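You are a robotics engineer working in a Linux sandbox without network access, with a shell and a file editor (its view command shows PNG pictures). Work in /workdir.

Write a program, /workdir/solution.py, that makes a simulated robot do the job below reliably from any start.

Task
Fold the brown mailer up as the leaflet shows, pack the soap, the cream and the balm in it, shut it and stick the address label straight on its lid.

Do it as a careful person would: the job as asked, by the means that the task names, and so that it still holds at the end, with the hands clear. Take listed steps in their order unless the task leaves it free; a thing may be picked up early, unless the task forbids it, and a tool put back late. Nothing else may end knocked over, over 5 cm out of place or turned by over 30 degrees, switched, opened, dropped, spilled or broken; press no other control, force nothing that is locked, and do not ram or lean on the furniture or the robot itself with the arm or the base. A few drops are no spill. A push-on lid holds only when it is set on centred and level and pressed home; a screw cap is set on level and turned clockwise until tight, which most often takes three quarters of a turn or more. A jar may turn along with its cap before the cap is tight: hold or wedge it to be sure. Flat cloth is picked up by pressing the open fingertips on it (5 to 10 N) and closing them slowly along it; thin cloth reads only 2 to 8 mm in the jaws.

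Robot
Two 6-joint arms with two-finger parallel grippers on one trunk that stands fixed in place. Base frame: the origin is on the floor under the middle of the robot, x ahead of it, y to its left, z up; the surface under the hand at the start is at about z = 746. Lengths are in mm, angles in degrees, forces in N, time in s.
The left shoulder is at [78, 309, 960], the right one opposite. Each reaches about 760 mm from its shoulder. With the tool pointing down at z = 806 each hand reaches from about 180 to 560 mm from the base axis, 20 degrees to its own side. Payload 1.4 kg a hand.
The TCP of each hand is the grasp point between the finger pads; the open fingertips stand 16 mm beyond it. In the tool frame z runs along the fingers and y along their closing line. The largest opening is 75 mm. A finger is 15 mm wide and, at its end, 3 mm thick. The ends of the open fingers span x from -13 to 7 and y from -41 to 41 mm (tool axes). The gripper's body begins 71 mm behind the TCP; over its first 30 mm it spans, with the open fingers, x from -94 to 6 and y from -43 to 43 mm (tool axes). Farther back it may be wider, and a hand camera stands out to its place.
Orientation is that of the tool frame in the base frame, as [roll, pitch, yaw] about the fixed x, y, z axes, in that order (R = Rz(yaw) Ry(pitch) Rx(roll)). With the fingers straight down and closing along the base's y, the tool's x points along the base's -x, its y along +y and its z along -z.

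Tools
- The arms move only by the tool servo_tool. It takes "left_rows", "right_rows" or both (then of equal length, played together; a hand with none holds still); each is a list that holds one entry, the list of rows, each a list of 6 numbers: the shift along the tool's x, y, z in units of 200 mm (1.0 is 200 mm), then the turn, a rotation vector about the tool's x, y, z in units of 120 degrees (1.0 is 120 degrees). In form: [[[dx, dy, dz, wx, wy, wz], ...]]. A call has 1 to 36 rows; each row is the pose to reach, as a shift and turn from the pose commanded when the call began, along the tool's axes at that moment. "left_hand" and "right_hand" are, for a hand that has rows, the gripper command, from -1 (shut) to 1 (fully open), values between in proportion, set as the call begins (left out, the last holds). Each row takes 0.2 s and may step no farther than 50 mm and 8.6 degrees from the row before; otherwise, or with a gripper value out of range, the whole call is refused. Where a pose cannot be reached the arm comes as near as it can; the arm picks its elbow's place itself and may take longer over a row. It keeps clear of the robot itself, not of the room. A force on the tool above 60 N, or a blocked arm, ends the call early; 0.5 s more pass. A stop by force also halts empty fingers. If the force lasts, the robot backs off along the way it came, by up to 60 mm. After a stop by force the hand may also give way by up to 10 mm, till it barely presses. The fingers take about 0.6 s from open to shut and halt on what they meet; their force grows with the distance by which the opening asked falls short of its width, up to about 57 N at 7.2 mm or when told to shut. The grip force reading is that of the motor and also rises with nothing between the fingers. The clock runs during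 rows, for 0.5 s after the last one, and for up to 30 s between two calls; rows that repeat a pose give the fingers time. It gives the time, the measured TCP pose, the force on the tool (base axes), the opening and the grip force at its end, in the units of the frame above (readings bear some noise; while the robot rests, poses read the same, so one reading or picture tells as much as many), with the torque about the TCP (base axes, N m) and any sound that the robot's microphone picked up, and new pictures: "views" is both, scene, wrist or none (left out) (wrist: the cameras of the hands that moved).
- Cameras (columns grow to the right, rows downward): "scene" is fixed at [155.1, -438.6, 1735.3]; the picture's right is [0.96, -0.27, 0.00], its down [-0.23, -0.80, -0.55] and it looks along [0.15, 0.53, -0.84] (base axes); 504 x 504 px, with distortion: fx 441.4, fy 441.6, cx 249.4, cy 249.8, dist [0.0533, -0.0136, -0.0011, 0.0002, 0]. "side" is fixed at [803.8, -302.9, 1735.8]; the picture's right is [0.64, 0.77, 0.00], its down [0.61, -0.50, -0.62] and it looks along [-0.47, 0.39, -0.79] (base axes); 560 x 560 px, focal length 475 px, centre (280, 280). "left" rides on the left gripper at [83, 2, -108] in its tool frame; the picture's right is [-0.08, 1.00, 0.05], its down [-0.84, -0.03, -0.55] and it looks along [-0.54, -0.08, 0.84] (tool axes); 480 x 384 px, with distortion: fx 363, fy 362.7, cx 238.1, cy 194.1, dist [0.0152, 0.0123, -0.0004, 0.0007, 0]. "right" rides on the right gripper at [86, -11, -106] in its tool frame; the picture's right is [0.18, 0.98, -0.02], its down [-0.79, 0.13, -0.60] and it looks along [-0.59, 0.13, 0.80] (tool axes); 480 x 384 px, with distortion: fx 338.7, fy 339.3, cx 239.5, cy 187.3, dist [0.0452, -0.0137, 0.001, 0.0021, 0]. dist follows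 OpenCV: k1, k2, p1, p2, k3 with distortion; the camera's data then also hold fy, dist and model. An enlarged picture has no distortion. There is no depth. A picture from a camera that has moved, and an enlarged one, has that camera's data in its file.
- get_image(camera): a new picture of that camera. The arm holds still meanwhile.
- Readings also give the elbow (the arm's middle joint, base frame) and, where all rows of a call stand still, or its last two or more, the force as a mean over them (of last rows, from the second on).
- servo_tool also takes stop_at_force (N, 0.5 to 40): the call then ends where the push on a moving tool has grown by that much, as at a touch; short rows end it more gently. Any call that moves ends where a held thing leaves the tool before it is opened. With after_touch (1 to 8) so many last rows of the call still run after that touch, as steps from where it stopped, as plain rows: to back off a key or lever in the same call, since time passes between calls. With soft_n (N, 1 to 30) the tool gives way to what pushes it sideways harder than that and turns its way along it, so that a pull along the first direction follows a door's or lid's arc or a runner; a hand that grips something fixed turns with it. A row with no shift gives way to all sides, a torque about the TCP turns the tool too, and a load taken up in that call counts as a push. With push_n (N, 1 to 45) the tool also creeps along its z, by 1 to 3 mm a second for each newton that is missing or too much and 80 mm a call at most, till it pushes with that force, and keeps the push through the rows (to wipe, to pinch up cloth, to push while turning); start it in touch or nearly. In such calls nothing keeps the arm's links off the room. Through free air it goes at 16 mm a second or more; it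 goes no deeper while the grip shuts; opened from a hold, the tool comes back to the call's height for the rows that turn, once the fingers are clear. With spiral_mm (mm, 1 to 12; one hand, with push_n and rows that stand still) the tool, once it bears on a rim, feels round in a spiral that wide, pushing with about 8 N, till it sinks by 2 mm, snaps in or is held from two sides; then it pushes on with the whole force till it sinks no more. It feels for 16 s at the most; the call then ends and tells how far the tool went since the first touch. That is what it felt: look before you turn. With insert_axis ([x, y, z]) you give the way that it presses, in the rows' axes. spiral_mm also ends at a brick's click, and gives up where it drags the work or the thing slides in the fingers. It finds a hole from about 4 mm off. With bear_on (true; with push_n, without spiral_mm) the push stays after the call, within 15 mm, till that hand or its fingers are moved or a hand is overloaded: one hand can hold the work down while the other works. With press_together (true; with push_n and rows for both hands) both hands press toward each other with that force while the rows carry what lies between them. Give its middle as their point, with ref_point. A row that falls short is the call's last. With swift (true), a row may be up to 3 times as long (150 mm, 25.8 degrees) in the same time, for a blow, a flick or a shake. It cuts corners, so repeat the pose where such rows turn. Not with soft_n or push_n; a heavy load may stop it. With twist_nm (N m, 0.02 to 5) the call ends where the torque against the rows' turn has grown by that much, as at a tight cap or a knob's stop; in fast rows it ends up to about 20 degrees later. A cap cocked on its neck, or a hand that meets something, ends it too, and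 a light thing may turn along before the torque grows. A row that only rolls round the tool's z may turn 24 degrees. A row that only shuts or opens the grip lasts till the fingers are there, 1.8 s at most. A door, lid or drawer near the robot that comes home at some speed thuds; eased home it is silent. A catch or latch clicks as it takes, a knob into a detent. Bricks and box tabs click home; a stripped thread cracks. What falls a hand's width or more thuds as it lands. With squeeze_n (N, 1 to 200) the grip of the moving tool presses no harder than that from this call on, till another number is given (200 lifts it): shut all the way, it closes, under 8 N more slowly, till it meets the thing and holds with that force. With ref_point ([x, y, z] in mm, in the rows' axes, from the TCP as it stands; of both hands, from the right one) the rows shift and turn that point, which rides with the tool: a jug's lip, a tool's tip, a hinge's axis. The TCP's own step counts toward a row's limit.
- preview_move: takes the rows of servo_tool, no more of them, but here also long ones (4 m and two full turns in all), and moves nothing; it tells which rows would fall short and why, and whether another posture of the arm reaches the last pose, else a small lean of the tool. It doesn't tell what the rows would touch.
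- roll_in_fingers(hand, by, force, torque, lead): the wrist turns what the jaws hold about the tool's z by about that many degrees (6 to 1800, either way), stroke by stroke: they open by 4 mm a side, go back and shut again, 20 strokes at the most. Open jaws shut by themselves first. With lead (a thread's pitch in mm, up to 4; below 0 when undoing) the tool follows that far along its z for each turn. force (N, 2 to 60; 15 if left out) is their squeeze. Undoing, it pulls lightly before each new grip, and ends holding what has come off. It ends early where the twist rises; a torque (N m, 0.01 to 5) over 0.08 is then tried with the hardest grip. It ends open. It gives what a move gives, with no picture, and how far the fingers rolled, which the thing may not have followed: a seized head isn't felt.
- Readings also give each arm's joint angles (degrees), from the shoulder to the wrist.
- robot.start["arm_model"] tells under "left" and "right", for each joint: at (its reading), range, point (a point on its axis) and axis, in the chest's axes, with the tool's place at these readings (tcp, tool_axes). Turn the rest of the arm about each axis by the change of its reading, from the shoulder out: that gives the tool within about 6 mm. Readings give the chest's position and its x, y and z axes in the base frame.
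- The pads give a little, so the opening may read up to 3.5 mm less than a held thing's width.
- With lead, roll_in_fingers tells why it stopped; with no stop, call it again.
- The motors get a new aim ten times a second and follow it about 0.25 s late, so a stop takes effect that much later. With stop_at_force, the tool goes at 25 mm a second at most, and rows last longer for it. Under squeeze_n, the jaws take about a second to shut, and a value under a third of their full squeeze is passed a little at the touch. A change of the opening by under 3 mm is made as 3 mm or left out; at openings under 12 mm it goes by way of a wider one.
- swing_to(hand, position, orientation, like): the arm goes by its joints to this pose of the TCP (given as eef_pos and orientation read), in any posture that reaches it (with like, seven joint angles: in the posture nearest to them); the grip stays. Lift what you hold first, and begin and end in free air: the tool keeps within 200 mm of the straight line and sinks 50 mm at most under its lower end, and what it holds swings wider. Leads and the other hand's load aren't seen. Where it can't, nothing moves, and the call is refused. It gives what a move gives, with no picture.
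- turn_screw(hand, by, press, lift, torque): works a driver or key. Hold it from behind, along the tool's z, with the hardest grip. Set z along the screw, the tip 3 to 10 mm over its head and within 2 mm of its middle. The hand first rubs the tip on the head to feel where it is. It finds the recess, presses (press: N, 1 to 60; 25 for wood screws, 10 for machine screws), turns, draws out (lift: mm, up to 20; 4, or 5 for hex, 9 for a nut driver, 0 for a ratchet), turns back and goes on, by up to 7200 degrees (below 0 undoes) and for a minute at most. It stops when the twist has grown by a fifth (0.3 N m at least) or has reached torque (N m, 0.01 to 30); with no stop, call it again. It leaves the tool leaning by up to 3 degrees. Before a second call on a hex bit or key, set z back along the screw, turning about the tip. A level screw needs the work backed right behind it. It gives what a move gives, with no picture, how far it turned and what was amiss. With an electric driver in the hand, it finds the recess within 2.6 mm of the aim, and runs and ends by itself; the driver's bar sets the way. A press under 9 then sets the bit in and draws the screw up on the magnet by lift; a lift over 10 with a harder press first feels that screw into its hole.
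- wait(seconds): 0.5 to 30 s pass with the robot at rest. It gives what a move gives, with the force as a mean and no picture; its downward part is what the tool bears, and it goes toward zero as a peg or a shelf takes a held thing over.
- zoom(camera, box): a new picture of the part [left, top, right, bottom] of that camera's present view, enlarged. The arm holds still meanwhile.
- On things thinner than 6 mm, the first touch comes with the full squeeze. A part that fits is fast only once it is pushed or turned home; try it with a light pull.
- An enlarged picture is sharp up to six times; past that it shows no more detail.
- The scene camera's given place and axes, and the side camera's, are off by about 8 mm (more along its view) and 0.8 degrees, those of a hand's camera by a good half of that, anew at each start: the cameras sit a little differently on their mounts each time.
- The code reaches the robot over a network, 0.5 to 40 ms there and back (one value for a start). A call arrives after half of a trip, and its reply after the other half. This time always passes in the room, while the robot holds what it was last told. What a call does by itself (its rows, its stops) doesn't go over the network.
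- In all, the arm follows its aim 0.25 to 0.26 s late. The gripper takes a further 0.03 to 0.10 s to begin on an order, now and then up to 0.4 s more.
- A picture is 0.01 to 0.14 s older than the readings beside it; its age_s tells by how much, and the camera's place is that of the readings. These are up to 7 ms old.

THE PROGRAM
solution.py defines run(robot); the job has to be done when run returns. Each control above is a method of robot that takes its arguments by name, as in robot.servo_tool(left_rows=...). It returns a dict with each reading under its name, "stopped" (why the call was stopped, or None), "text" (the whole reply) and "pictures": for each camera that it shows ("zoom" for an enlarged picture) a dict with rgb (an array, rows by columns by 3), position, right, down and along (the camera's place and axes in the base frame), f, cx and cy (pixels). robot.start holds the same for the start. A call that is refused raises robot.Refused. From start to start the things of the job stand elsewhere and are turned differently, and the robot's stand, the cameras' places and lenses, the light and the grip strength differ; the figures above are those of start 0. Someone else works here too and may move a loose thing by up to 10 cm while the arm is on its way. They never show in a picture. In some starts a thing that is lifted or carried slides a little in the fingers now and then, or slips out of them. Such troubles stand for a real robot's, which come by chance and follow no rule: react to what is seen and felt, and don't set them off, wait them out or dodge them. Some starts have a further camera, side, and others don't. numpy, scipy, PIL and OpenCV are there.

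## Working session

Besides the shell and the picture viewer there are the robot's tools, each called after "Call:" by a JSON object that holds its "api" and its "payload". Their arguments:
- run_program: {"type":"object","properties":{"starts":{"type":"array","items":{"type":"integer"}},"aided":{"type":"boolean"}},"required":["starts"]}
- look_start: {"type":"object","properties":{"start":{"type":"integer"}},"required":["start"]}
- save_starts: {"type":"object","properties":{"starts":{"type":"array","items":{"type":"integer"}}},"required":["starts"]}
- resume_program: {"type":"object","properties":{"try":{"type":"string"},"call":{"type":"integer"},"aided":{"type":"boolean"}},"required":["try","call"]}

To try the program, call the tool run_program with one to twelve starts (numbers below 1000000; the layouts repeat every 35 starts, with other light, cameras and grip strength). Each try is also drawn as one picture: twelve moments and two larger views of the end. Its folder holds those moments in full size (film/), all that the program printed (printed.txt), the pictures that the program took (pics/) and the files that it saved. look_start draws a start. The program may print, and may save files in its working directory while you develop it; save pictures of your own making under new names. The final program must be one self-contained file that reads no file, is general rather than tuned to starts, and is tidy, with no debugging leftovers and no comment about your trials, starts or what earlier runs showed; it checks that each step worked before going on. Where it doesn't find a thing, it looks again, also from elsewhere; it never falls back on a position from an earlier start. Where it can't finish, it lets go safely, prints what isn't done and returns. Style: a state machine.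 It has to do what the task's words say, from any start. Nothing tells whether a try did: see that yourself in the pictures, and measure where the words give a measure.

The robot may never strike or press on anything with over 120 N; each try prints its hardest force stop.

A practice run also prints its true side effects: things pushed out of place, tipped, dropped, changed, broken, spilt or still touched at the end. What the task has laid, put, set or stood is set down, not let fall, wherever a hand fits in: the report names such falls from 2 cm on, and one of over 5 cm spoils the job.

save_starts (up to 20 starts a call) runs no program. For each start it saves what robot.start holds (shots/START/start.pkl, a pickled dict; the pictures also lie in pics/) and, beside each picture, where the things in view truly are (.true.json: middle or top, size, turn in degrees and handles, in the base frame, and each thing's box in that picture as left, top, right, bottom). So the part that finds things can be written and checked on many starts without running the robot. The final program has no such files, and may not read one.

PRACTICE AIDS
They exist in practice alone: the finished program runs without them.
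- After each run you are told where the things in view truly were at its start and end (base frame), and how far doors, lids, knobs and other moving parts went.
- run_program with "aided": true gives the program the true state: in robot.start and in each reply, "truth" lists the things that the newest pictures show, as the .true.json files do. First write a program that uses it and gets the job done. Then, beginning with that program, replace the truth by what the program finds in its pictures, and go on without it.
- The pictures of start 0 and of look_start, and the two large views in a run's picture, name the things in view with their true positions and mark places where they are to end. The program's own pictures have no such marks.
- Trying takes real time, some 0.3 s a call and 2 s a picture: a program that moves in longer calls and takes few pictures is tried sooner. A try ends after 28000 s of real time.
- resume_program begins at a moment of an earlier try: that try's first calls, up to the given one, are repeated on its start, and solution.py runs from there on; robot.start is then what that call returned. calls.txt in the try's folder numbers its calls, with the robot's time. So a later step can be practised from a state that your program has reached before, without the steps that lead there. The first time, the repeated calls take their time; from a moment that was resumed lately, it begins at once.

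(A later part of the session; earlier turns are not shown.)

```bash
cd /workdir; python3 - <<'E'
s=open('src/b_card.py').read()
s=s.replace("self.beside = ndimage.distance_transform_edt(cover)","self.beside = ndimage.distance_transform_edt(cover) - ndimage.distance_transform_edt(1 - cover)")
s=s.replace("lie beyond its rim.","lie beyond its rim; negative within.").replace("return self.outside(xy) == 0","return self.outside(xy) < 0")
open('src/b_card.py','w').write(s)
s=open('src/d_plan.py').read()
s=s.replace("""            best[near] = np.minimum(best[near], np.hypot(above[near], PANELS[name].outside(p[near][:, :2])))
""","""            beside = PANELS[name].outside(p[near][:, :2])
            best[near] = np.minimum(best[near], np.where(above[near] > 0, np.hypot(above[near], np.maximum(beside, 0)),
                                                         np.maximum(beside, -6)))
""").replace("for z in (14, 9, 3, -4, -12, -21, -31, -42, -53):","for z in (14.5, 11.5, 8.5, 5.5, 2, -2, -7, -13, -21, -31, -42, -53):")
open('src/d_plan.py','w').write(s)
s=open('src/c_rig.py').read()
s=s.replace('''        foot = self.stand @ frame(rotvec(self.errors[19:22]), self.errors[16:19] + self.chain.points[0])
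        foot = foot @ frame(p=-self.chain.points[0])
''','''        foot = self.foot(self.errors)
''').replace('''        foot = frame(rotvec(e[19:22]), e[16:19] + points[0]) @ frame(p=-points[0])
        return self.stand @ foot @ self.chain.links(q + dq)[0]
''','''        return self.foot(e) @ self.chain.links(q + dq)[0]

    def foot(self, errors):
        """The robot's base frame in the work frame, as this arm finds it."""
        root = self.chain.points[0]
        return self.stand @ frame(rotvec(errors[19:22]), errors[16:19] + root) @ frame(p=-root)
''')
open('src/c_rig.py','w').write(s)
s=open('src/e_survey.py').read()
s=s.replace('''        self.obstacles = {"stand": (placed(30, 0, 0, 845 - self.rig.table), vec(150, 430, 40))}
''','''        self.obstacles = {}

    def boxes(self):
        """Place and half sizes of all that the hands keep clear of, the robot's own plate included."""
        left, right = (apply(arm.foot(arm.errors), arm.chain.points[0]) for arm in self.arms.values())
        x, y, z = (left + right) / 2
        turn = math.degrees(math.atan2(right[0] - left[0], left[1] - right[1]))
        return [(placed(x, y, turn, z - 74), vec(112, 424, 30)), *self.obstacles.values()]
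''').replace("in self.obstacles.values():","in self.boxes():")
open('src/e_survey.py','w').write(s)
s=open('src/f_moves.py').read()
s=s.replace("in self.obstacles.values():","in self.boxes():")
s=s.replace('''    def face(self''','''    def choose(self, hand, options, stages, mate=True):
        """The option whose poses have most room. Each stage is (pose of an option, angles, opening)."""
        strains = np.array([self.strain(hand, [pose(*o) for _, o in options], angles, opening, mate=mate)
                            for pose, angles, opening in stages])
        worst = strains.max(0)
        best = np.argmin(worst ** 2 + 0.2 * strains.mean(0) + 5 * (worst >= 1) + [cost for cost, _ in options])
        note("choose", hand, options[best][1], strains[:, best])  # TRACE
        if worst[best] >= 1.3:
            raise Failure(f"the {hand} hand has no room for its move")
        return options[best][1]

    def panel(self, name, angles=None):
        return self.place @ folded(self.angles if angles is None else angles)[name]

    def face(self''').replace("t = self.place @ folded(self.angles if angles is None else angles)[panel]","t = self.panel(panel, angles)")
open('src/f_moves.py','w').write(s)
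s=open('src/z_dev.py').read()
s=s.replace("    job.obstacles.setdefault('stand', (placed(30, 0, 0, 845 - job.rig.table), vec(150, 430, 40)))\n","    job.obstacles.pop('stand', None)\n")
open('src/z_dev.py','w').write(s)
E
cat > exp/e8.py <<'E'
def fork(E, way, w, tilt, lean, y=0, z=0, depth=0, corner=0):
    R=rot(EX,-tilt)@rot(EY,lean)@leaning(0,0,180 if way>0 else 0)
    return E@frame(R,vec(0,y,z)-R@vec(6.2*corner,way*w/2,16-depth))
def main(robot):
    job=revive(Mover,robot); rig=job.rig
    M=job.place; h='left'; w=50; u=28; way=1; spot=vec(0,way*w/2,16)
    def A(o,t): return {'left outer':o,'left top':t,'left inner':t}
    def E(o=0,t=0): return job.panel('left inner',A(o,t))@placed(u,INNER_END,0)
    n=M[:3,1]
    def P(y,z,tilt=8,lean=0): return fork(E(),way,w,tilt,lean,y,z,corner=-1)
    job.go(h,P(4,22),grip=w,then=[P(4,0)],speed=40); rig.press(h,-3*EZ,2); st(job,'touch',h,spot)
    z=apply(job.arms[h].pose,spot)[2]+.4
    rig.line(h,[P(4,z),P(2,z),P(0,z),P(0,z)],push=-4*n-1.5*EZ); st(job,'in',h,spot)
    rig.line(h,[P(0,z+2),P(-.5,z+11)]+[P(-.5,z+11,8,-t) for t in range(6,25,6)]+[P(-.5,z+11,t,-24) for t in range(14,39,6)],15,push=-4.5*n+.4*EZ); st(job,'tilt',h,spot)
    rig.line(h,[fork(E(8,4),way,w,62,-15,depth=12),fork(E(18,7),way,w,88,0,depth=24)],40); st(job,'under',h,spot)
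    rig.play({h:[fork(E(18,7),way,x,90,0,depth=24) for x in (34,18,3,3)]},{h:0}); st(job,'grip',h)
    def G(o,t): return fork(E(o,t),way,3,90,0,depth=24)
    def T(a): return M@hinge(vec(-DEPTH,0,MID),EY,-a)@inv(M)
    psi,=job.choose(h,[(abs(p-60)/100,(p,)) for p in range(40,91,10)],[(lambda p,a=a:T(a)@G(0,p/2),{},3) for a in (0,20,40,60,70)],mate=False)
    rig.line(h,[G(18*(1-s),7+s*(psi/2-7)) for s in (.25,.5,.75,1)],50); st(job,'bent',h)
    checkpoint(job,'bent')
    job.lift_off('right',12)
    r=job.arms['right']; Q=M@tip_pose((-88,-75,4.5),leaning(-115,42,180))
    job.place=T(65)@M; note('strain',job.strain('right',[Q],{'front':65},skip=['front'])); job.place=M
    job.go('right',shifted(Q,14*EZ),then=[Q]); rig.press('right',-16*EZ); st(job,'hold','right')
    for a0,a1 in ((0,20),(20,45),(45,65)):
        rig.line(h,[T(a)@G(0,psi/2) for a in np.arange(a0+5,a1+1,5)],60); st(job,a1,h)
    snap(job,230); rig.call('wait',seconds=5); st(job,'waited',h)
    rig.line(h,[T(a)@G(0,psi/2) for a in np.arange(60,24,-5)],60); st(job,25,h)
    rig.grip(h,30); Q=job.arms[h].goal; rig.line(h,[Q@frame(p=(0,0,-50))]); st(job,'released',h)
    snap(job,230)
    checkpoint(job,'tipped')
E
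python3 tools/build.py exp/e8.py runs/024_start31/ck_61.pkl && python3 tools/mock.py 31 | cut -c1-200 | grep -v " at "
```

```text
   ~~~~^^^^^^^
  File "solution.py", line 1212, in main
    psi,=job.choose(h,[(abs(p-60)/100,(p,)) for p in range(40,91,10)],[(lambda p,a=a:T(a)@G(0,p/2),{},3) for a in (0,20,40,60,70)],mate=False)
         ~~~~~~~~~~^^^^^^^^^^^^^^^^^^^^^^^^^^^^^^^^^^^^^^^^^^^^^^^^^^^^^^^^^^^^^^^^^^^^^^^^^^^^^^^^^^^^^^^^^^^^^^^^^^^^^^^^^^^^^^^^^^^^^^^^^^^
  File "solution.py", line 1084, in choose
    raise Failure(f"the {hand} hand has no room for its move")
sol.Failure: the left hand has no room for its move

[67 12s] choose left (40,) [0.  0.  0.  0.6 1.6]
[67 12s] Traceback (most recent call last):
  File "solution.py", line 1186, in run
    main(robot)
    ~~~~^^^^^^^
  File "solution.py", line 1212, in main
    psi,=job.choose(h,[(abs(p-60)/100,(p,)) for p in range(40,91,10)],[(lambda p,a=a:T(a)@G(0,p/2),{},3) for a in (0,20,40,60,70)],mate=False)
         ~~~~~~~~~~^^^^^^^^^^^^^^^^^^^^^^^^^^^^^^^^^^^^^^^^^^^^^^^^^^^^^^^^^^^^^^^^^^^^^^^^^^^^^^^^^^^^^^^^^^^^^^^^^^^^^^^^^^^^^^^^^^^^^^^^^^^
  File "solution.py", line 1084, in choose
    raise Failure(f"the {hand} hand has no room for its move")
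sol.Failure: the left hand has no room for its move

[67 12s] wall 0 cpu 1
```

```bash
cd /workdir; python3 - <<'E'
s=open('exp/e8.py').read()
a=s.index("    def G(o,t)"); b=s.index("    rig.line(h,[G(18*")
s=s[:a]+s[b:]
s=s.replace("    job.go(h,P(4,22)","""    def T(a): return M@hinge(vec(-DEPTH,0,MID),EY,-a)@inv(M)
    psi,beta=job.choose(h,[(abs(p-60)/200+abs(b)/100,(p,b)) for p in range(40,91,10) for b in (-10,0,10,20,30)],[(lambda p,b,a=a:T(a)@fork(E(0,p/2),way,3,90,b,depth=24),{},3) for a in (0,20,40,65)],mate=False)
    def G(o,t): return fork(E(o,t),way,3,90,beta,depth=24)
    job.go(h,P(4,22)""").replace("88,0,depth=24","88,beta,depth=24").replace("x,90,0,depth","x,90,beta,depth")
open('exp/e8.py','w').write(s)
E
cat > tools/bm <<'E'
#!/bin/sh
# build + mock: tools/bm exp runs/../ck.pkl [start]
cd /workdir; python3 tools/build.py exp/$1.py ${2:+runs/$2} && python3 tools/mock.py ${3:-31} | cut -c1-220 | grep -v " at \[\|^ *[~^]*$" | tail -${4:-14}
E
cat > tools/n <<'E'
#!/bin/sh
cd /workdir; grep -v "^ *[~^]*$" $(tools/last)/notes.txt | sed 's/TRUE //; s/  */ /g' | cut -c1-${1:-230}
E
chmod +x tools/bm tools/n; tools/bm e8 024_start31/ck_61.pkl
```

```text
[61 0s] choose left (40, 10) [0.  0.  0.  0.4]
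[68 13s] == CHECKPOINT bent TRUE 
[70 15s] strain [2.5]
[83 27s] == CHECKPOINT tipped TRUE 
[83 27s] wall 0 cpu 1
```

```bash
cd /workdir; python3 - <<'E'
s=open('src/b_card.py').read()
s=s.replace('Panel(None, (0, 0), EX, both','Panel(None, (-DEPTH, 0), -EY, both')
s=s.replace('''    """Pose of each panel in the mailer frame for these fold angles."""''','''    """Pose of each panel in the mailer frame. The bottom's own angle tips it about its front crease."""''')
s=s.replace("poses[p.parent] @ hinge(p.point, p.axis, angles.get(name, 0.0)) if p.parent else np.eye(4)","poses.get(p.parent, np.eye(4)) @ hinge(p.point, p.axis, angles.get(name, 0.0))")
open('src/b_card.py','w').write(s)
s=open('exp/e8.py').read()
a=s.index("    r=job.arms['right']"); b=s.index("    for a0,a1")
s=s[:a]+"    job.hold('right',-88,-45,18,[{'bottom':65,'front':65}]); st(job,'hold','right')\n"+s[b:]
open('exp/e8.py','w').write(s)
E
tools/bm e8 024_start31/ck_61.pkl
```

```text
[61 0s] choose left (40, 10) [0.  0.  0.  0.4]
[68 13s] == CHECKPOINT bent TRUE 
[70 15s] hold right -98/44/-108 0.00
[83 29s] == CHECKPOINT tipped TRUE 
[83 29s] wall 0 cpu 1
```

Call:
{"api": "resume_program", "payload": {"try": "024_start31", "call": 61, "aided": true}}

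```text
start 31: the program ran to its end; ended at 115 s after 22 calls; force stops 0; side effects: order front is still touched; picture: runs/027_start31/film.png
truly, at the start (base frame, mm): brown mailer middle [376.0, -38.0, 746.0], turned -91.0 degrees; soap middle [579.0, 367.0, 759.0], turned -118.0 degrees; brown mailer inside top [380.0, -38.0, 747.0], turned -91.0 degrees; cream middle [484.0, 358.0, 760.0], turned 49.0 degrees; balm middle [420.0, 368.0, 759.0], turned -140.0 degrees; address label middle [374.0, -398.0, 819.0], turned -81.0 degrees; label feeder middle [399.0, -394.0, 782.0], turned -81.0 degrees; teal t-shirt middle [297.0, -599.0, 781.0], its own corners (two of the hem, then the upper outer ends) [[291.0, -678.0, 746.0], [285.0, -605.0, 746.0], [393.0, -556.0, 745.0], [210.0, -647.0, 745.0]], the middle of its top edge [315.0, -516.0, 749.0], 19% lying open; brown mailer right inner wall middle [374.0, -237.0, 746.0], turned to 0.0 degrees (shut 90.0, open 0.0); brown mailer right wall top middle [374.0, -203.0, 746.0], turned to 0.0 degrees (shut 90.0, open 0.0); washcloth middle [508.0, -575.0, 766.0], its own corners [[493.0, -622.0, 747.0], [571.0, -539.0, 747.0], [474.0, -552.0, 784.0], [410.0, -638.0, 747.0]], 28% lying open; brown mailer right front ear middle [288.0, -157.0, 746.0], turned to -0.0 degrees (shut 90.0, open 0.0); brown mailer right outer wall middle [375.0, -168.0, 746.0], turned to -0.0 degrees (shut 90.0, open 0.0); order board middle [484.0, 379.0, 747.0], turned -88.0 degrees; brown mailer right back ear middle [462.0, -159.0, 746.0], turned to 0.0 degrees (shut 90.0, open 0.0); left drawer of the table middle [431.0, 290.0, 649.0], slid to 0.0 (shut 0.0, open 310.0)
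truly, at the end (base frame, mm): brown mailer middle [376.0, -38.0, 746.0], turned -91.0 degrees; soap middle [579.0, 367.0, 759.0], turned -118.0 degrees; brown mailer inside top [380.0, -38.0, 747.0], turned -91.0 degrees; cream middle [484.0, 358.0, 760.0], turned 49.0 degrees; balm middle [420.0, 368.0, 759.0], turned -140.0 degrees; address label middle [374.0, -398.0, 819.0], turned -81.0 degrees; brown mailer front wall middle [288.0, -37.0, 746.0], turned to -0.0 degrees (shut 90.0, open 0.0); brown mailer right front ear middle [288.0, -157.0, 746.0], turned to 0.0 degrees (shut 90.0, open 0.0); brown mailer left inner wall middle [379.0, 161.0, 747.0], turned to 0.9 degrees (shut 90.0, open 0.0); brown mailer right outer wall middle [374.0, -168.0, 746.0], turned to 0.0 degrees (shut 90.0, open 0.0); brown mailer left wall top middle [378.0, 127.0, 746.0], turned to 0.8 degrees (shut 90.0, open 0.0); brown mailer right wall top middle [374.0, -203.0, 746.0], turned to -0.0 degrees (shut 90.0, open 0.0); brown mailer left outer wall middle [378.0, 92.0, 746.0], turned to -0.0 degrees (shut 90.0, open 0.0); brown mailer right inner wall middle [373.0, -237.0, 746.0], turned to -0.0 degrees (shut 90.0, open 0.0); brown mailer left front ear middle [291.0, 83.0, 746.0], turned to 0.0 degrees (shut 90.0, open 0.0); brown mailer left back ear middle [464.0, 81.0, 746.0], turned to 0.0 degrees (shut 90.0, open 0.0)
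truly, parts that move: brown mailer right inner wall turns from 90 (shut) to 0 (open) degrees: 0 at the start, 0 to 0 on the way, -0 at the end; brown mailer right wall top turns from 90 (shut) to 0 (open) degrees: 0 at the start, 0 to 0 on the way, -0 at the end; brown mailer right front ear turns from 90 (shut) to 0 (open) degrees: -0 at the start, -0 to -0 on the way, 0 at the end; brown mailer right outer wall turns from 90 (shut) to 0 (open) degrees: -0 at the start, -0 to -0 on the way, 0 at the end; brown mailer right back ear turns from 90 (shut) to 0 (open) degrees: 0 at the start, 0 to 0 on the way, 0 at the end; left drawer of the table slides from 0 (shut) to 310 (open) mm: 0 at the start, 0 to 0 on the way, 0 at the end; right drawer of the table slides from 0 (shut) to 310 (open) mm: 0 at the start, 0 to 0 on the way, 0 at the end; brown mailer left inner wall turns from 90 (shut) to 0 (open) degrees: 0 at the start, 0 to 0.9 on the way, 0.9 at the end
```

```bash
cd /workdir; tools/n; python3 tools/show.py -c 4 -s 330
```

```text
[61 0s] choose left (40, 10) [0. 0. 0. 0.4]
[63 84s] touch l at [ 21. 235.1 -0.6] err [-0.8 1.6 -0.6] F [-2.3 -0.1 3.4] w 50.30 box[376, -38, 746] yaw-1 tilt0
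[64 86s] in l at [ 21.3 230.2 -0.3] err [-0.5 0.7 -0.2] F [-1.2 4.5 2.3] w 50.30 box[376, -38, 746] yaw-1 tilt0
[65 89s] tilt l at [ 20.1 223.7 9.3] err [-2.2 -3.8 0.5] F [0. 0.3 0.3] w 50.30 box[376, -38, 746] yaw-1 tilt0
[66 91s] under l at [ 24.1 197.3 40.2] err [ 0.3 -0.4 -1.7] F [-5.8 -1.8 1.6] w 50.30 box[376, -38, 746] yaw-1 tilt0
[67 92s] grip l at [ 23.8 195.4 41.4] err [-0.1 -1. -2.5] F [-2. -0.3 0.1] w 0.00 box[376, -38, 746] yaw-1 tilt0
[68 94s] bent l at [ 23.8 195.9 28. ] err [-0.1 -0.8 -0.1] F [ 1.8 0.3 -0.3] w 0.00 box[376, -38, 746] yaw-1 tilt0
[68 94s] == CHECKPOINT bent box[376, -38, 746] yaw-1 tilt0
[70 95s] hold right -98/44/-108 0.00
[72 101s] hold r at [-91.8 -46. 3.2] err [-3.8 -1. -4.2] F [ 0.8 -0.9 14. ] w 0.00 box[376, -38, 746] yaw-1 tilt0
[73 102s] 20 l at [ 10.1 196.7 52.6] err [ 0.2 0.1 -1.4] F [ 3. -0.2 -1.4] w 0.00 box[376, -38, 746] yaw-1 tilt0
[74 104s] 45 l at [-17.9 196.8 76.9] err [ 0.6 0.2 -0.2] F [ 1.9 0.2 -1.1] w 0.00 box[376, -38, 746] yaw-1 tilt0
[75 105s] 65 l at [-45.4 197.8 87.6] err [1.3 1.2 2.1] F [ 3.3 0.5 -2.8] w 0.00 box[376, -38, 746] yaw-1 tilt0
[78 111s] waited l at [-46. 196.9 87.4] err [0.6 0.3 1.9] F [ 0.8 0.2 -0.6] w 0.00 box[376, -38, 746] yaw-1 tilt0
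[79 113s] 25 l at [ 4.6 196.6 58.6] err [-0.4 -0. -0.9] F [-2.9 0. 1. ] w 0.00 box[376, -38, 746] yaw-1 tilt0
[81 115s] released l at [ -0. 235.9 91.8] err [ 0.4 1.6 -0. ] F [-1. -0.5 -0.1] w 30.00 box[376, -38, 746] yaw-1 tilt0
[83 115s] == CHECKPOINT tipped box[376, -38, 746] yaw-1 tilt0
[83 115s] wall 54 cpu 1
/workdir/runs/027_start31 4
```

```bash
cd /workdir; python3 - <<'E'
s=open('exp/e8.py').read()
a=s.index("    rig.line(h,[P(4,z),P(2,z)"); b=s.index("    rig.line(h,[P(0,z+2)")
s=s[:a]+"""    rig.line(h,[P(4,z+.9),P(4,z+.9)]); st(job,'hover',h,spot)
    rig.line(h,[P(2,z+.9),P(0,z+.7),P(-.5,z+.5)],push=-2*n); st(job,'in',h,spot)
    rig.line(h,[P(-.5,z)]*2,push=-2.5*n-4*EZ); st(job,'seat',h,spot)
    rig.line(h,[P(-.5,z)]*2,push=-4.5*n-1*EZ); st(job,'load',h,spot)
"""+s[b:]
s=s.replace("st(job,'grip',h)","st(job,'grip',h)\n    assert job.arms[h].opening>1 or 'MOCK' in globals()")
open('exp/e8.py','w').write(s)
E
tools/bm e8 024_start31/ck_61.pkl 31 1
```

```text
[86 32s] wall 0 cpu 1
```

Call:
{"api": "resume_program", "payload": {"try": "024_start31", "call": 61, "aided": true}}

```text
start 31: the program ran to its end; ended at 95 s after 9 calls; force stops 0; side effects: order is still touched; picture: runs/028_start31/film.png
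truly, at the start (base frame, mm): brown mailer middle [376.0, -38.0, 746.0], turned -91.0 degrees; soap middle [579.0, 367.0, 759.0], turned -118.0 degrees; brown mailer inside top [380.0, -38.0, 747.0], turned -91.0 degrees; cream middle [484.0, 358.0, 760.0], turned 49.0 degrees; balm middle [420.0, 368.0, 759.0], turned -140.0 degrees; address label middle [374.0, -398.0, 819.0], turned -81.0 degrees; label feeder middle [399.0, -394.0, 782.0], turned -81.0 degrees; teal t-shirt middle [297.0, -599.0, 781.0], its own corners (two of the hem, then the upper outer ends) [[291.0, -678.0, 746.0], [285.0, -605.0, 746.0], [393.0, -556.0, 745.0], [210.0, -647.0, 745.0]], the middle of its top edge [315.0, -516.0, 749.0], 19% lying open; brown mailer right inner wall middle [374.0, -237.0, 746.0], turned to 0.0 degrees (shut 90.0, open 0.0); brown mailer right wall top middle [374.0, -203.0, 746.0], turned to 0.0 degrees (shut 90.0, open 0.0); washcloth middle [508.0, -575.0, 766.0], its own corners [[493.0, -622.0, 747.0], [571.0, -539.0, 747.0], [474.0, -552.0, 784.0], [410.0, -638.0, 747.0]], 28% lying open; brown mailer right front ear middle [288.0, -157.0, 746.0], turned to -0.0 degrees (shut 90.0, open 0.0); brown mailer right outer wall middle [375.0, -168.0, 746.0], turned to -0.0 degrees (shut 90.0, open 0.0); order board middle [484.0, 379.0, 747.0], turned -88.0 degrees; brown mailer right back ear middle [462.0, -159.0, 746.0], turned to 0.0 degrees (shut 90.0, open 0.0); left drawer of the table middle [431.0, 290.0, 649.0], slid to 0.0 (shut 0.0, open 310.0)
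truly, at the end (base frame, mm): brown mailer middle [376.0, -38.0, 746.0], turned -91.0 degrees; soap middle [579.0, 367.0, 759.0], turned -118.0 degrees; brown mailer inside top [380.0, -38.0, 747.0], turned -91.0 degrees; cream middle [484.0, 358.0, 760.0], turned 49.0 degrees; balm middle [420.0, 368.0, 759.0], turned -140.0 degrees; address label middle [374.0, -398.0, 819.0], turned -81.0 degrees; brown mailer left inner wall middle [379.0, 161.0, 747.0], turned to 1.0 degrees (shut 90.0, open 0.0); brown mailer left wall top middle [378.0, 127.0, 746.0], turned to 0.9 degrees (shut 90.0, open 0.0); brown mailer back wall middle [464.0, -39.0, 746.0], turned to 0.0 degrees (shut 90.0, open 0.0); brown mailer right outer wall middle [375.0, -168.0, 746.0], turned to 0.0 degrees (shut 90.0, open 0.0); brown mailer left outer wall middle [378.0, 92.0, 746.0], turned to -0.0 degrees (shut 90.0, open 0.0); brown mailer right back ear middle [461.0, -159.0, 746.0], turned to 0.0 degrees (shut 90.0, open 0.0); brown mailer front wall middle [288.0, -37.0, 746.0], turned to 0.0 degrees (shut 90.0, open 0.0); brown mailer left back ear middle [464.0, 81.0, 746.0], turned to 0.0 degrees (shut 90.0, open 0.0); brown mailer right wall top middle [374.0, -203.0, 746.0], turned to -0.0 degrees (shut 90.0, open 0.0); brown mailer right front ear middle [288.0, -157.0, 746.0], turned to 0.0 degrees (shut 90.0, open 0.0)
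truly, parts that move: brown mailer right inner wall turns from 90 (shut) to 0 (open) degrees: 0 at the start, 0 to 0 on the way, -0 at the end; brown mailer right wall top turns from 90 (shut) to 0 (open) degrees: 0 at the start, 0 to 0 on the way, -0 at the end; brown mailer right front ear turns from 90 (shut) to 0 (open) degrees: -0 at the start, -0 to -0 on the way, 0 at the end; brown mailer right outer wall turns from 90 (shut) to 0 (open) degrees: -0 at the start, -0 to -0 on the way, 0 at the end; brown mailer right back ear turns from 90 (shut) to 0 (open) degrees: 0 at the start, 0 to 0 on the way, 0 at the end; left drawer of the table slides from 0 (shut) to 310 (open) mm: 0 at the start, 0 to 0 on the way, 0 at the end; right drawer of the table slides from 0 (shut) to 310 (open) mm: 0 at the start, 0 to 0 on the way, 0 at the end; brown mailer left inner wall turns from 90 (shut) to 0 (open) degrees: 0 at the start, 0 to 1 on the way, 1 at the end
Traceback (most recent call last):
  File "solution.py", line 1186, in run
    main(robot)
    ~~~~^^^^^^^
  File "solution.py", line 1216, in main
    assert job.arms[h].opening>1 or 'MOCK' in globals()
           ^^^^^^^^^^^^^^^^^^^^^^^^^^^^^^^^^^^^^^^^^^^^
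AssertionError
```

```bash
cd /workdir; tools/n; python3 tools/show.py -c 4 -s 330
```

```text
[61 0s] choose left (40, 10) [0. 0. 0. 0.4]
[63 84s] touch l at [ 21.4 235.3 -0.5] err [-0.4 1.8 -0.5] F [ 0.2 -0.7 2.7] w 50.30 box[376, -38, 746] yaw-1 tilt0
[64 85s] hover l at [ 21.3 234.4 -0.1] err [-0.5 0.9 -0.9] F [ 1.8 -0.4 -0.2] w 50.30 box[376, -38, 746] yaw-1 tilt0
[65 86s] in l at [ 20.5 230.8 0.3] err [-1.3 1.8 -0.2] F [-0.2 2.5 -0.1] w 50.30 box[376, -38, 746] yaw-1 tilt0
[66 87s] seat l at [ 20.5 230.6 -0.3] err [-1.3 1.6 -0.2] F [-0.9 2.3 4.2] w 50.30 box[376, -38, 746] yaw-1 tilt0
[67 88s] load l at [ 20.7 230. -0.2] err [-1.1 1. -0.1] F [0.9 4.2 1.1] w 50.70 box[376, -38, 746] yaw-1 tilt0
[68 92s] tilt l at [ 21.1 223.2 10.5] err [-1.2 -4.2 1.6] F [ 2.2 0.4 -0.2] w 50.30 box[376, -38, 746] yaw-1 tilt0
[69 94s] under l at [ 23.5 196.5 42.3] err [-0.3 -1.2 0.4] F [-6. 0.2 2.4] w 50.30 box[376, -38, 746] yaw-1 tilt0
[70 95s] grip l at [ 23.6 196.2 44.7] err [-0.3 -0.3 0.8] F [-1.6 0.4 1.4] w 0.00 box[376, -38, 746] yaw-1 tilt0
[70 95s] Traceback (most recent call last):
 File "solution.py", line 1186, in run
 main(robot)
 File "solution.py", line 1216, in main
 assert job.arms[h].opening>1 or 'MOCK' in globals()
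AssertionError
[70 95s] wall 26 cpu 1
/workdir/runs/028_start31 0Traceback (most recent call last):
  File "/workdir/tools/show.py", line 14, in <module>
    print(run,len(ims)); sheet(ims,min(a.c,len(ims)),'/workdir/view/a.png')
                         ~~~~~^^^^^^^^^^^^^^^^^^^^^^^^^^^^^^^^^^^^^^^^^^^^^
  File "/workdir/tools/sheet.py", line 4, in sheet
    h=max(i.shape[0] for i in ims); w=max(i.shape[1] for i in ims)
ValueError: max() iterable argument is empty
```

```bash
cd /workdir; cat > exp/e9.py <<'E'
def fork(E, way, w, tilt, lean, y=0, z=0, depth=0, corner=0):
    R=rot(EX,-tilt)@rot(EY,lean)@leaning(0,0,180 if way>0 else 0)
    return E@frame(R,vec(0,y,z)-R@vec(6.2*corner,way*w/2,16-depth))
def main(robot):
    job=revive(Mover,robot); rig=job.rig
    M=job.place; h='left'; w=50; way=1; spot=vec(0,way*w/2,16); arm=job.arms[h]
    E=M@placed(-2,INNER_END,0); n=M[:3,1]
    def H():
        return '%.1f'%apply(folded(true_angles())['left inner'],(0,INNER_END,0))[2]
    def at(): return '(%.1f %.1f)'%tuple(apply(inv(E)@arm.pose,spot)[1:])
    def P(y,z,tilt=8,lean=0): return fork(E,way,w,tilt,lean,y,z+1.9*math.sin(math.radians(tilt)))
    job.go(h,P(4,22),grip=w)
    for t1,dz1,seat,t2,dz2 in ((8,0,1,35,0),(8,1,1,35,.8),(8,2,1,35,1.6),(8,0,0,25,.8),(8,1,0,45,.8),(3,1,0,20,1.6),(15,0,1,45,0),(25,0,1,25,0),(35,0,1,25,2.4)):
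        out=[]
        rig.line(h,[P(5,8,t1),P(5,0,t1)],50); rig.press(h,-3*EZ,2)
        z=apply(inv(P(5,0,t1))@arm.pose,spot); z=apply(arm.pose,spot)[2]-apply(arm.goal,spot)[2]+.3; out+=['z0 %.1f'%z]
        rig.play({h:[P(y,z+dz1+.6,t1) for y in (5,5,3,1,-.5,-.5)]},None,{h:[0*n]*3+[-n,-2*n]}); out+=['in',at()]
        if seat: rig.play({h:[P(-.5,z,t1)]*4},None,{h:[-2.5*n-4*EZ]*2+[-4.5*n-EZ]}); out+=['seat',at()]
        else: rig.press(h,-4.5*n,2)
        rig.line(h,[P(-.5,z+11,t1)],20,push=-4.5*n+.3*EZ); out+=['up',at(),H()]
        rig.line(h,[P(6,10,t1),P(6,8,t2),P(6,0,t2)],50); rig.press(h,-3*EZ,2); out+=['rest',H()]
        z=apply(arm.pose,spot)[2]-apply(arm.goal,spot)[2]+.3; out+=['| z0 %.1f'%z]
        rig.play({h:[P(y,z+dz2+.6,t2) for y in (6,6,4,2,0,-2,-3)]},None,{h:[0*n]*4+[-n,-2*n]}); out+=['in',at(),H()]
        rig.line(h,[P(-6,z+dz2+1,t2)],10,push=-3*n); out+=['on',at(),H()]
        rig.line(h,[P(-6,z+10,t2)],20,push=-3*n); out+=['up',at(),H()]
        note((t1,dz1,seat,t2,dz2),*out)
        rig.line(h,[P(8,10,t2),P(8,25),P(-15,15),P(-15,2)],80); rig.press(h,-2*EZ,2); rig.line(h,[P(-15,10)])
E
tools/bm e9 024_start31/ck_61.pkl 31 1
```

```text
[179 156s] wall 1 cpu 2
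```

Call:
{"api": "resume_program", "payload": {"try": "024_start31", "call": 61, "aided": true}}

```text
start 31: the program ran to its end; ended at 233 s after 118 calls; force stops 0; side effects: order is still touched; picture: runs/029_start31/film.png
truly, at the start (base frame, mm): brown mailer middle [376.0, -38.0, 746.0], turned -91.0 degrees; soap middle [579.0, 367.0, 759.0], turned -118.0 degrees; brown mailer inside top [380.0, -38.0, 747.0], turned -91.0 degrees; cream middle [484.0, 358.0, 760.0], turned 49.0 degrees; balm middle [420.0, 368.0, 759.0], turned -140.0 degrees; address label middle [374.0, -398.0, 819.0], turned -81.0 degrees; label feeder middle [399.0, -394.0, 782.0], turned -81.0 degrees; teal t-shirt middle [297.0, -599.0, 781.0], its own corners (two of the hem, then the upper outer ends) [[291.0, -678.0, 746.0], [285.0, -605.0, 746.0], [393.0, -556.0, 745.0], [210.0, -647.0, 745.0]], the middle of its top edge [315.0, -516.0, 749.0], 19% lying open; brown mailer right inner wall middle [374.0, -237.0, 746.0], turned to 0.0 degrees (shut 90.0, open 0.0); brown mailer right wall top middle [374.0, -203.0, 746.0], turned to 0.0 degrees (shut 90.0, open 0.0); washcloth middle [508.0, -575.0, 766.0], its own corners [[493.0, -622.0, 747.0], [571.0, -539.0, 747.0], [474.0, -552.0, 784.0], [410.0, -638.0, 747.0]], 28% lying open; brown mailer right front ear middle [288.0, -157.0, 746.0], turned to -0.0 degrees (shut 90.0, open 0.0); brown mailer right outer wall middle [375.0, -168.0, 746.0], turned to -0.0 degrees (shut 90.0, open 0.0); order board middle [484.0, 379.0, 747.0], turned -88.0 degrees; brown mailer right back ear middle [462.0, -159.0, 746.0], turned to 0.0 degrees (shut 90.0, open 0.0); left drawer of the table middle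 [431.0, 290.0, 649.0], slid to 0.0 (shut 0.0, open 310.0)
truly, at the end (base frame, mm): brown mailer middle [376.0, -38.0, 746.0], turned -91.0 degrees; soap middle [579.0, 367.0, 759.0], turned -118.0 degrees; brown mailer inside top [380.0, -38.0, 747.0], turned -91.0 degrees; cream middle [484.0, 358.0, 760.0], turned 49.0 degrees; balm middle [420.0, 368.0, 759.0], turned -140.0 degrees; address label middle [374.0, -398.0, 819.0], turned -81.0 degrees; brown mailer left inner wall middle [378.0, 161.0, 746.0], turned to 0.0 degrees (shut 90.0, open 0.0); brown mailer left wall top middle [378.0, 127.0, 746.0], turned to -0.0 degrees (shut 90.0, open 0.0); brown mailer left outer wall middle [378.0, 92.0, 746.0], turned to 0.0 degrees (shut 90.0, open 0.0); brown mailer back wall middle [464.0, -39.0, 746.0], turned to 0.0 degrees (shut 90.0, open 0.0); brown mailer right outer wall middle [374.0, -168.0, 746.0], turned to 0.0 degrees (shut 90.0, open 0.0); brown mailer right back ear middle [461.0, -159.0, 746.0], turned to 0.0 degrees (shut 90.0, open 0.0); brown mailer left front ear middle [291.0, 83.0, 746.0], turned to -0.0 degrees (shut 90.0, open 0.0); brown mailer front wall middle [288.0, -37.0, 746.0], turned to 0.0 degrees (shut 90.0, open 0.0); brown mailer left back ear middle [464.0, 81.0, 746.0], turned to 0.0 degrees (shut 90.0, open 0.0); brown mailer right wall top middle [374.0, -203.0, 746.0], turned to -0.0 degrees (shut 90.0, open 0.0)
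truly, parts that move: brown mailer right inner wall turns from 90 (shut) to 0 (open) degrees: 0 at the start, 0 to 0 on the way, -0 at the end; brown mailer right wall top turns from 90 (shut) to 0 (open) degrees: 0 at the start, 0 to 0 on the way, -0 at the end; brown mailer right front ear turns from 90 (shut) to 0 (open) degrees: -0 at the start, -0 to -0 on the way, 0 at the end; brown mailer right outer wall turns from 90 (shut) to 0 (open) degrees: -0 at the start, -0 to -0 on the way, 0 at the end; brown mailer right back ear turns from 90 (shut) to 0 (open) degrees: 0 at the start, 0 to 0 on the way, 0 at the end; left drawer of the table slides from 0 (shut) to 310 (open) mm: 0 at the start, 0 to 0 on the way, 0 at the end; right drawer of the table slides from 0 (shut) to 310 (open) mm: 0 at the start, 0 to 0 on the way, 0 at the end; brown mailer left inner wall turns from 90 (shut) to 0 (open) degrees: 0 at the start, 0 to 2.7 on the way, 0 at the end
```

```bash
cd /workdir; tools/n
```

```text
[72 96s] (8, 0, 1, 35, 0) z0 -0.3 in (-1.4 -0.4) seat (-2.4 -0.0) up (-2.5 10.8) 10.6 rest 3.3 | z0 -0.0 in (-4.5 1.3) 7.1 on (-9.7 2.3) 14.3 up (-9.8 11.4) 21.7
[85 112s] (8, 1, 1, 35, 0.8) z0 -0.5 in (-1.4 0.4) seat (-2.0 -0.3) up (-2.2 10.6) 10.4 rest 3.3 | z0 -0.1 in (-1.5 3.8) 3.3 on (-1.9 2.4) 1.7 up (-2.3 8.4) 7.3
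[98 130s] (8, 2, 1, 35, 1.6) z0 -0.7 in (-6.7 3.4) seat (-8.7 2.6) up (-16.5 13.9) 0.0 rest 0.0 | z0 -0.4 in (-3.0 4.0) 0.0 on (-3.5 4.0) 0.0 up (-11.6 11.2) 0.0
[111 146s] (8, 0, 0, 25, 0.8) z0 -0.6 in (-1.3 0.0) up (-2.3 11.2) 11.1 rest 3.2 | z0 -0.2 in (-1.9 1.5) 2.8 on (-2.1 1.1) 2.5 up (-2.5 9.2) 10.4
[124 163s] (8, 1, 0, 45, 0.8) z0 -0.5 in (-1.4 0.5) up (-2.3 11.1) 10.3 rest 3.3 | z0 -0.3 in (-6.2 3.1) 8.9 on (-10.1 3.5) 12.7 up (-10.2 10.6) 18.7
[137 179s] (3, 1, 0, 20, 1.6) z0 -0.6 in (-1.5 -0.1) up (-2.5 11.5) 11.1 rest 2.9 | z0 -0.3 in (-1.6 2.1) 2.8 on (-2.3 1.5) 2.5 up (-2.1 9.5) 10.2
[150 196s] (15, 0, 1, 45, 0) z0 -0.3 in (-1.3 0.7) seat (-2.1 0.2) up (-2.3 11.2) 10.8 rest 3.3 | z0 -0.3 in (-5.7 3.6) 8.9 on (-10.2 4.6) 14.0 up (-10.3 12.8) 21.2
[163 213s] (25, 0, 1, 25, 0) z0 0.1 in (-1.1 1.3) seat (-1.6 0.9) up (-2.0 12.4) 11.1 rest 3.1 | z0 -0.3 in (-2.1 0.6) 2.7 on (-2.6 1.3) 3.2 up (-2.7 9.2) 11.1
[176 229s] (35, 0, 1, 25, 2.4) z0 -0.2 in (-1.0 1.2) seat (-1.7 1.4) up (-12.2 16.3) -0.1 rest -0.1 | z0 -0.3 in (-8.5 5.2) -0.1 on (-14.8 6.8) -0.1 up (-14.8 12.0) -0.1
[179 233s] wall 251 cpu 2
```

```bash
cd /workdir
python3 - <<'E'
s=open('exp/e8.py').read()
a=s.index("    job.go(h,P(4,22)"); b=s.index("    rig.play({h:[fork(E(18,7)")
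s=s[:a]+"""    arm=job.arms[h]
    def level(t):
        rig.press(h,-3*EZ,2); return apply(arm.pose,spot)[2]-apply(arm.goal,spot)[2]+.3
    job.go(h,P(5,22,12),grip=w,then=[P(5,0,12)],speed=40); z=level(12)
    rig.play({h:[P(y,z+.6,12) for y in (5,5,3,1,-.5,-.5)]+[P(-.5,z,12)]*4+[P(-.5,z+k,12) for k in (3,6,9,12,12)]},None,{h:[0*n]*3+[-n]+[-2*n]*2+[-2.5*n-4*EZ]*2+[-4.5*n-EZ]*2+[-4.5*n+.3*EZ]}); st(job,'up',h,spot)
    rig.line(h,[P(6,11,12),P(6,8,45),P(6,0,45)],50); z=level(45)
    rig.play({h:[P(y,z,45) for y in (6,4,2,0,-2,-4,-6,-7)]},None,{h:[0*n,-n,-2*n-.3*EZ]}); st(job,'wedge',h,spot)
    rig.line(h,[fork(E(8,4,0),way,w,68,0,depth=14),fork(E(18,7,0),way,w,88,beta,depth=24),fork(E(18,7),way,w,88,beta,depth=24)],40); st(job,'under',h,spot)
"""+s[b:]
s=s.replace("def E(o=0,t=0):","def E(o=0,t=0,u=u):").replace("def P(y,z,tilt=8,lean=0): return fork(E(),way,w,tilt,lean,y,z,corner=-1)","def P(y,z,tilt): return fork(E(0,0,-2),way,w,tilt,0,y,z+1.9*math.sin(math.radians(tilt)))")
open('exp/e8.py','w').write(s)
E
tools/bm e8 024_start31/ck_61.pkl 31 1
```

```text
[85 34s] wall 0 cpu 1
```

Call:
{"api": "resume_program", "payload": {"try": "024_start31", "call": 61, "aided": true}}

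```text
start 31: the program ran to its end; ended at 120 s after 24 calls; force stops 0; side effects: order front is still touched; picture: runs/030_start31/film.png
truly, at the start (base frame, mm): brown mailer middle [376.0, -38.0, 746.0], turned -91.0 degrees; soap middle [579.0, 367.0, 759.0], turned -118.0 degrees; brown mailer inside top [380.0, -38.0, 747.0], turned -91.0 degrees; cream middle [484.0, 358.0, 760.0], turned 49.0 degrees; balm middle [420.0, 368.0, 759.0], turned -140.0 degrees; address label middle [374.0, -398.0, 819.0], turned -81.0 degrees; label feeder middle [399.0, -394.0, 782.0], turned -81.0 degrees; teal t-shirt middle [297.0, -599.0, 781.0], its own corners (two of the hem, then the upper outer ends) [[291.0, -678.0, 746.0], [285.0, -605.0, 746.0], [393.0, -556.0, 745.0], [210.0, -647.0, 745.0]], the middle of its top edge [315.0, -516.0, 749.0], 19% lying open; brown mailer right inner wall middle [374.0, -237.0, 746.0], turned to 0.0 degrees (shut 90.0, open 0.0); brown mailer right wall top middle [374.0, -203.0, 746.0], turned to 0.0 degrees (shut 90.0, open 0.0); washcloth middle [508.0, -575.0, 766.0], its own corners [[493.0, -622.0, 747.0], [571.0, -539.0, 747.0], [474.0, -552.0, 784.0], [410.0, -638.0, 747.0]], 28% lying open; brown mailer right front ear middle [288.0, -157.0, 746.0], turned to -0.0 degrees (shut 90.0, open 0.0); brown mailer right outer wall middle [375.0, -168.0, 746.0], turned to -0.0 degrees (shut 90.0, open 0.0); order board middle [484.0, 379.0, 747.0], turned -88.0 degrees; brown mailer right back ear middle [462.0, -159.0, 746.0], turned to 0.0 degrees (shut 90.0, open 0.0); left drawer of the table middle [431.0, 290.0, 649.0], slid to 0.0 (shut 0.0, open 310.0)
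truly, at the end (base frame, mm): brown mailer middle [372.0, -38.0, 767.0], turned -90.0 degrees; soap middle [579.0, 367.0, 759.0], turned -118.0 degrees; brown mailer inside top [375.0, -38.0, 770.0], turned -90.0 degrees; cream middle [484.0, 358.0, 760.0], turned 49.0 degrees; balm middle [420.0, 368.0, 759.0], turned -140.0 degrees; address label middle [374.0, -398.0, 819.0], turned -81.0 degrees; brown mailer front wall middle [288.0, -38.0, 746.0], turned to 21.7 degrees (shut 90.0, open 0.0); brown mailer right front ear middle [289.0, -158.0, 746.0], turned to 0.0 degrees (shut 90.0, open 0.0); brown mailer left inner wall middle [365.0, 158.0, 787.0], turned to 11.2 degrees (shut 90.0, open 0.0); brown mailer left wall top middle [369.0, 126.0, 776.0], turned to 1.3 degrees (shut 90.0, open 0.0); brown mailer right outer wall middle [371.0, -168.0, 768.0], turned to 3.3 degrees (shut 90.0, open 0.0); brown mailer left outer wall middle [371.0, 91.0, 771.0], turned to 8.6 degrees (shut 90.0, open 0.0); brown mailer right wall top middle [370.0, -203.0, 770.0], turned to -0.0 degrees (shut 90.0, open 0.0); brown mailer left back ear middle [453.0, 81.0, 799.0], turned to 0.0 degrees (shut 90.0, open 0.0); brown mailer right inner wall middle [369.0, -237.0, 772.0], turned to -0.0 degrees (shut 90.0, open 0.0); brown mailer left front ear middle [290.0, 82.0, 746.0], turned to 1.4 degrees (shut 90.0, open 0.0)
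truly, parts that move: brown mailer right inner wall turns from 90 (shut) to 0 (open) degrees: 0 at the start, 0 to 0 on the way, -0 at the end; brown mailer right wall top turns from 90 (shut) to 0 (open) degrees: 0 at the start, 0 to 0 on the way, -0 at the end; brown mailer right front ear turns from 90 (shut) to 0 (open) degrees: -0 at the start, -1.7 to -0 on the way, 0 at the end; brown mailer right outer wall turns from 90 (shut) to 0 (open) degrees: -0 at the start, -0 to 4.1 on the way, 3.3 at the end; brown mailer right back ear turns from 90 (shut) to 0 (open) degrees: 0 at the start, 0 to 0 on the way, 0 at the end; left drawer of the table slides from 0 (shut) to 310 (open) mm: 0 at the start, 0 to 0 on the way, 0 at the end; right drawer of the table slides from 0 (shut) to 310 (open) mm: 0 at the start, 0 to 0 on the way, 0 at the end; brown mailer left inner wall turns from 90 (shut) to 0 (open) degrees: 0 at the start, 0 to 24.3 on the way, 11.2 at the end
```

```bash
cd /workdir; tools/n; python3 tools/show.py -c 4 -s 330
```

```text
[61 0s] choose left (40, 10) [0. 0. 0. 0.4]
[64 88s] up l at [ -1.2 227.3 12.8] err [ 0.8 -1.7 0.8] F [ 0.3 2.5 -0.7] w 50.30 box[376, -38, 746] yaw-1 tilt0 Linner=2 Ltop=2 Louter=4
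[67 93s] wedge l at [ -2.5 221.1 1.5] err [-0.5 -1.4 0.5] F [ 1.7 1.6 -1.2] w 50.30 box[376, -38, 746] yaw-1 tilt0 Linner=1 Ltop=1 Louter=3
[68 96s] under l at [ 23.2 204.6 35.7] err [-0.6 6.9 -6.2] F [-3.4 0.2 0.4] w 50.30 box[376, -38, 746] yaw-1 tilt0 Linner=7 Ltop=8 Louter=14
[69 97s] grip l at [ 24.1 197.2 41.3] err [ 0.3 0.8 -2.5] F [-1.2 -0.5 0.6] w 2.00 box[376, -38, 746] yaw-1 tilt0 Linner=8 Ltop=8 Louter=16
[70 98s] bent l at [ 23. 196.5 34.4] err [-0.8 -0.1 6.4] F [2. 3.3 1.5] w 2.00 box[376, -38, 746] yaw0 tilt0 Linner=17 Ltop=14 Louter=7
[70 98s] == CHECKPOINT bent box[376, -38, 746] yaw0 tilt0 Linner=17 Ltop=14 Louter=7
[72 100s] hold right -98/44/-108 0.00
[74 105s] hold r at [-91.8 -47.3 3.2] err [-3.8 -2.3 -4.2] F [ 1. 0.1 13.6] w 0.00 box[376, -38, 746] yaw0 tilt0 Linner=18 Ltop=14 Louter=7
[75 107s] 20 l at [ 7.5 196.6 58.3] err [-2.4 -0. 4.3] F [3.8 1.1 0.4] w 2.00 box[373, -38, 764] yaw0 tilt18 Linner=19 front=18 Ltop=13 Louter=7 Router=2
[76 108s] 45 l at [-21.3 196.4 78. ] err [-2.9 -0.2 0.9] F [0.9 3.4 4.1] w 2.00 box[360, -38, 785] yaw0 tilt43 Linner=23 front=43 Ltop=13 Louter=4 Router=4
[77 110s] 65 l at [-48. 196.7 84.7] err [-1.4 0.1 -0.9] F [ 2.7 0.9 -1.2] w 2.00 box[345, -38, 797] yaw0 tilt63 Linner=24 front=63 Ltop=14 Rfront ear=-2 Louter=2 Router=4
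[80 115s] waited l at [-48.1 196.7 84.6] err [-1.5 0.1 -0.9] F [ 1.9 0. -1.3] w 2.00 box[345, -38, 797] yaw0 tilt63 Linner=24 front=63 Ltop=14 Rfront ear=-2 Louter=2 Router=3
[81 117s] 25 l at [ 3. 196.9 61.7] err [-2.1 0.3 2.2] F [-4.6 -0.8 2.8] w 2.00 box[371, -38, 768] yaw0 tilt24 Linner=24 front=24 Ltop=10 Louter=5 Router=3 Lfront ear=1
[83 120s] released l at [ -0.8 233.8 90.4] err [-0.3 -0.5 -1.5] F [ 0.2 -0.3 -1.3] w 30.00 box[372, -38, 767] yaw0 tilt22 front=22 Linner=11 Ltop=1 Router=3 Louter=9 Lfront ear=1
[85 120s] == CHECKPOINT tipped box[372, -38, 767] yaw0 tilt22 front=22 Linner=11 Ltop=1 Router=3 Louter=9 Lfront ear=1
[85 120s] wall 61 cpu 1
/workdir/runs/030_start31 4
```

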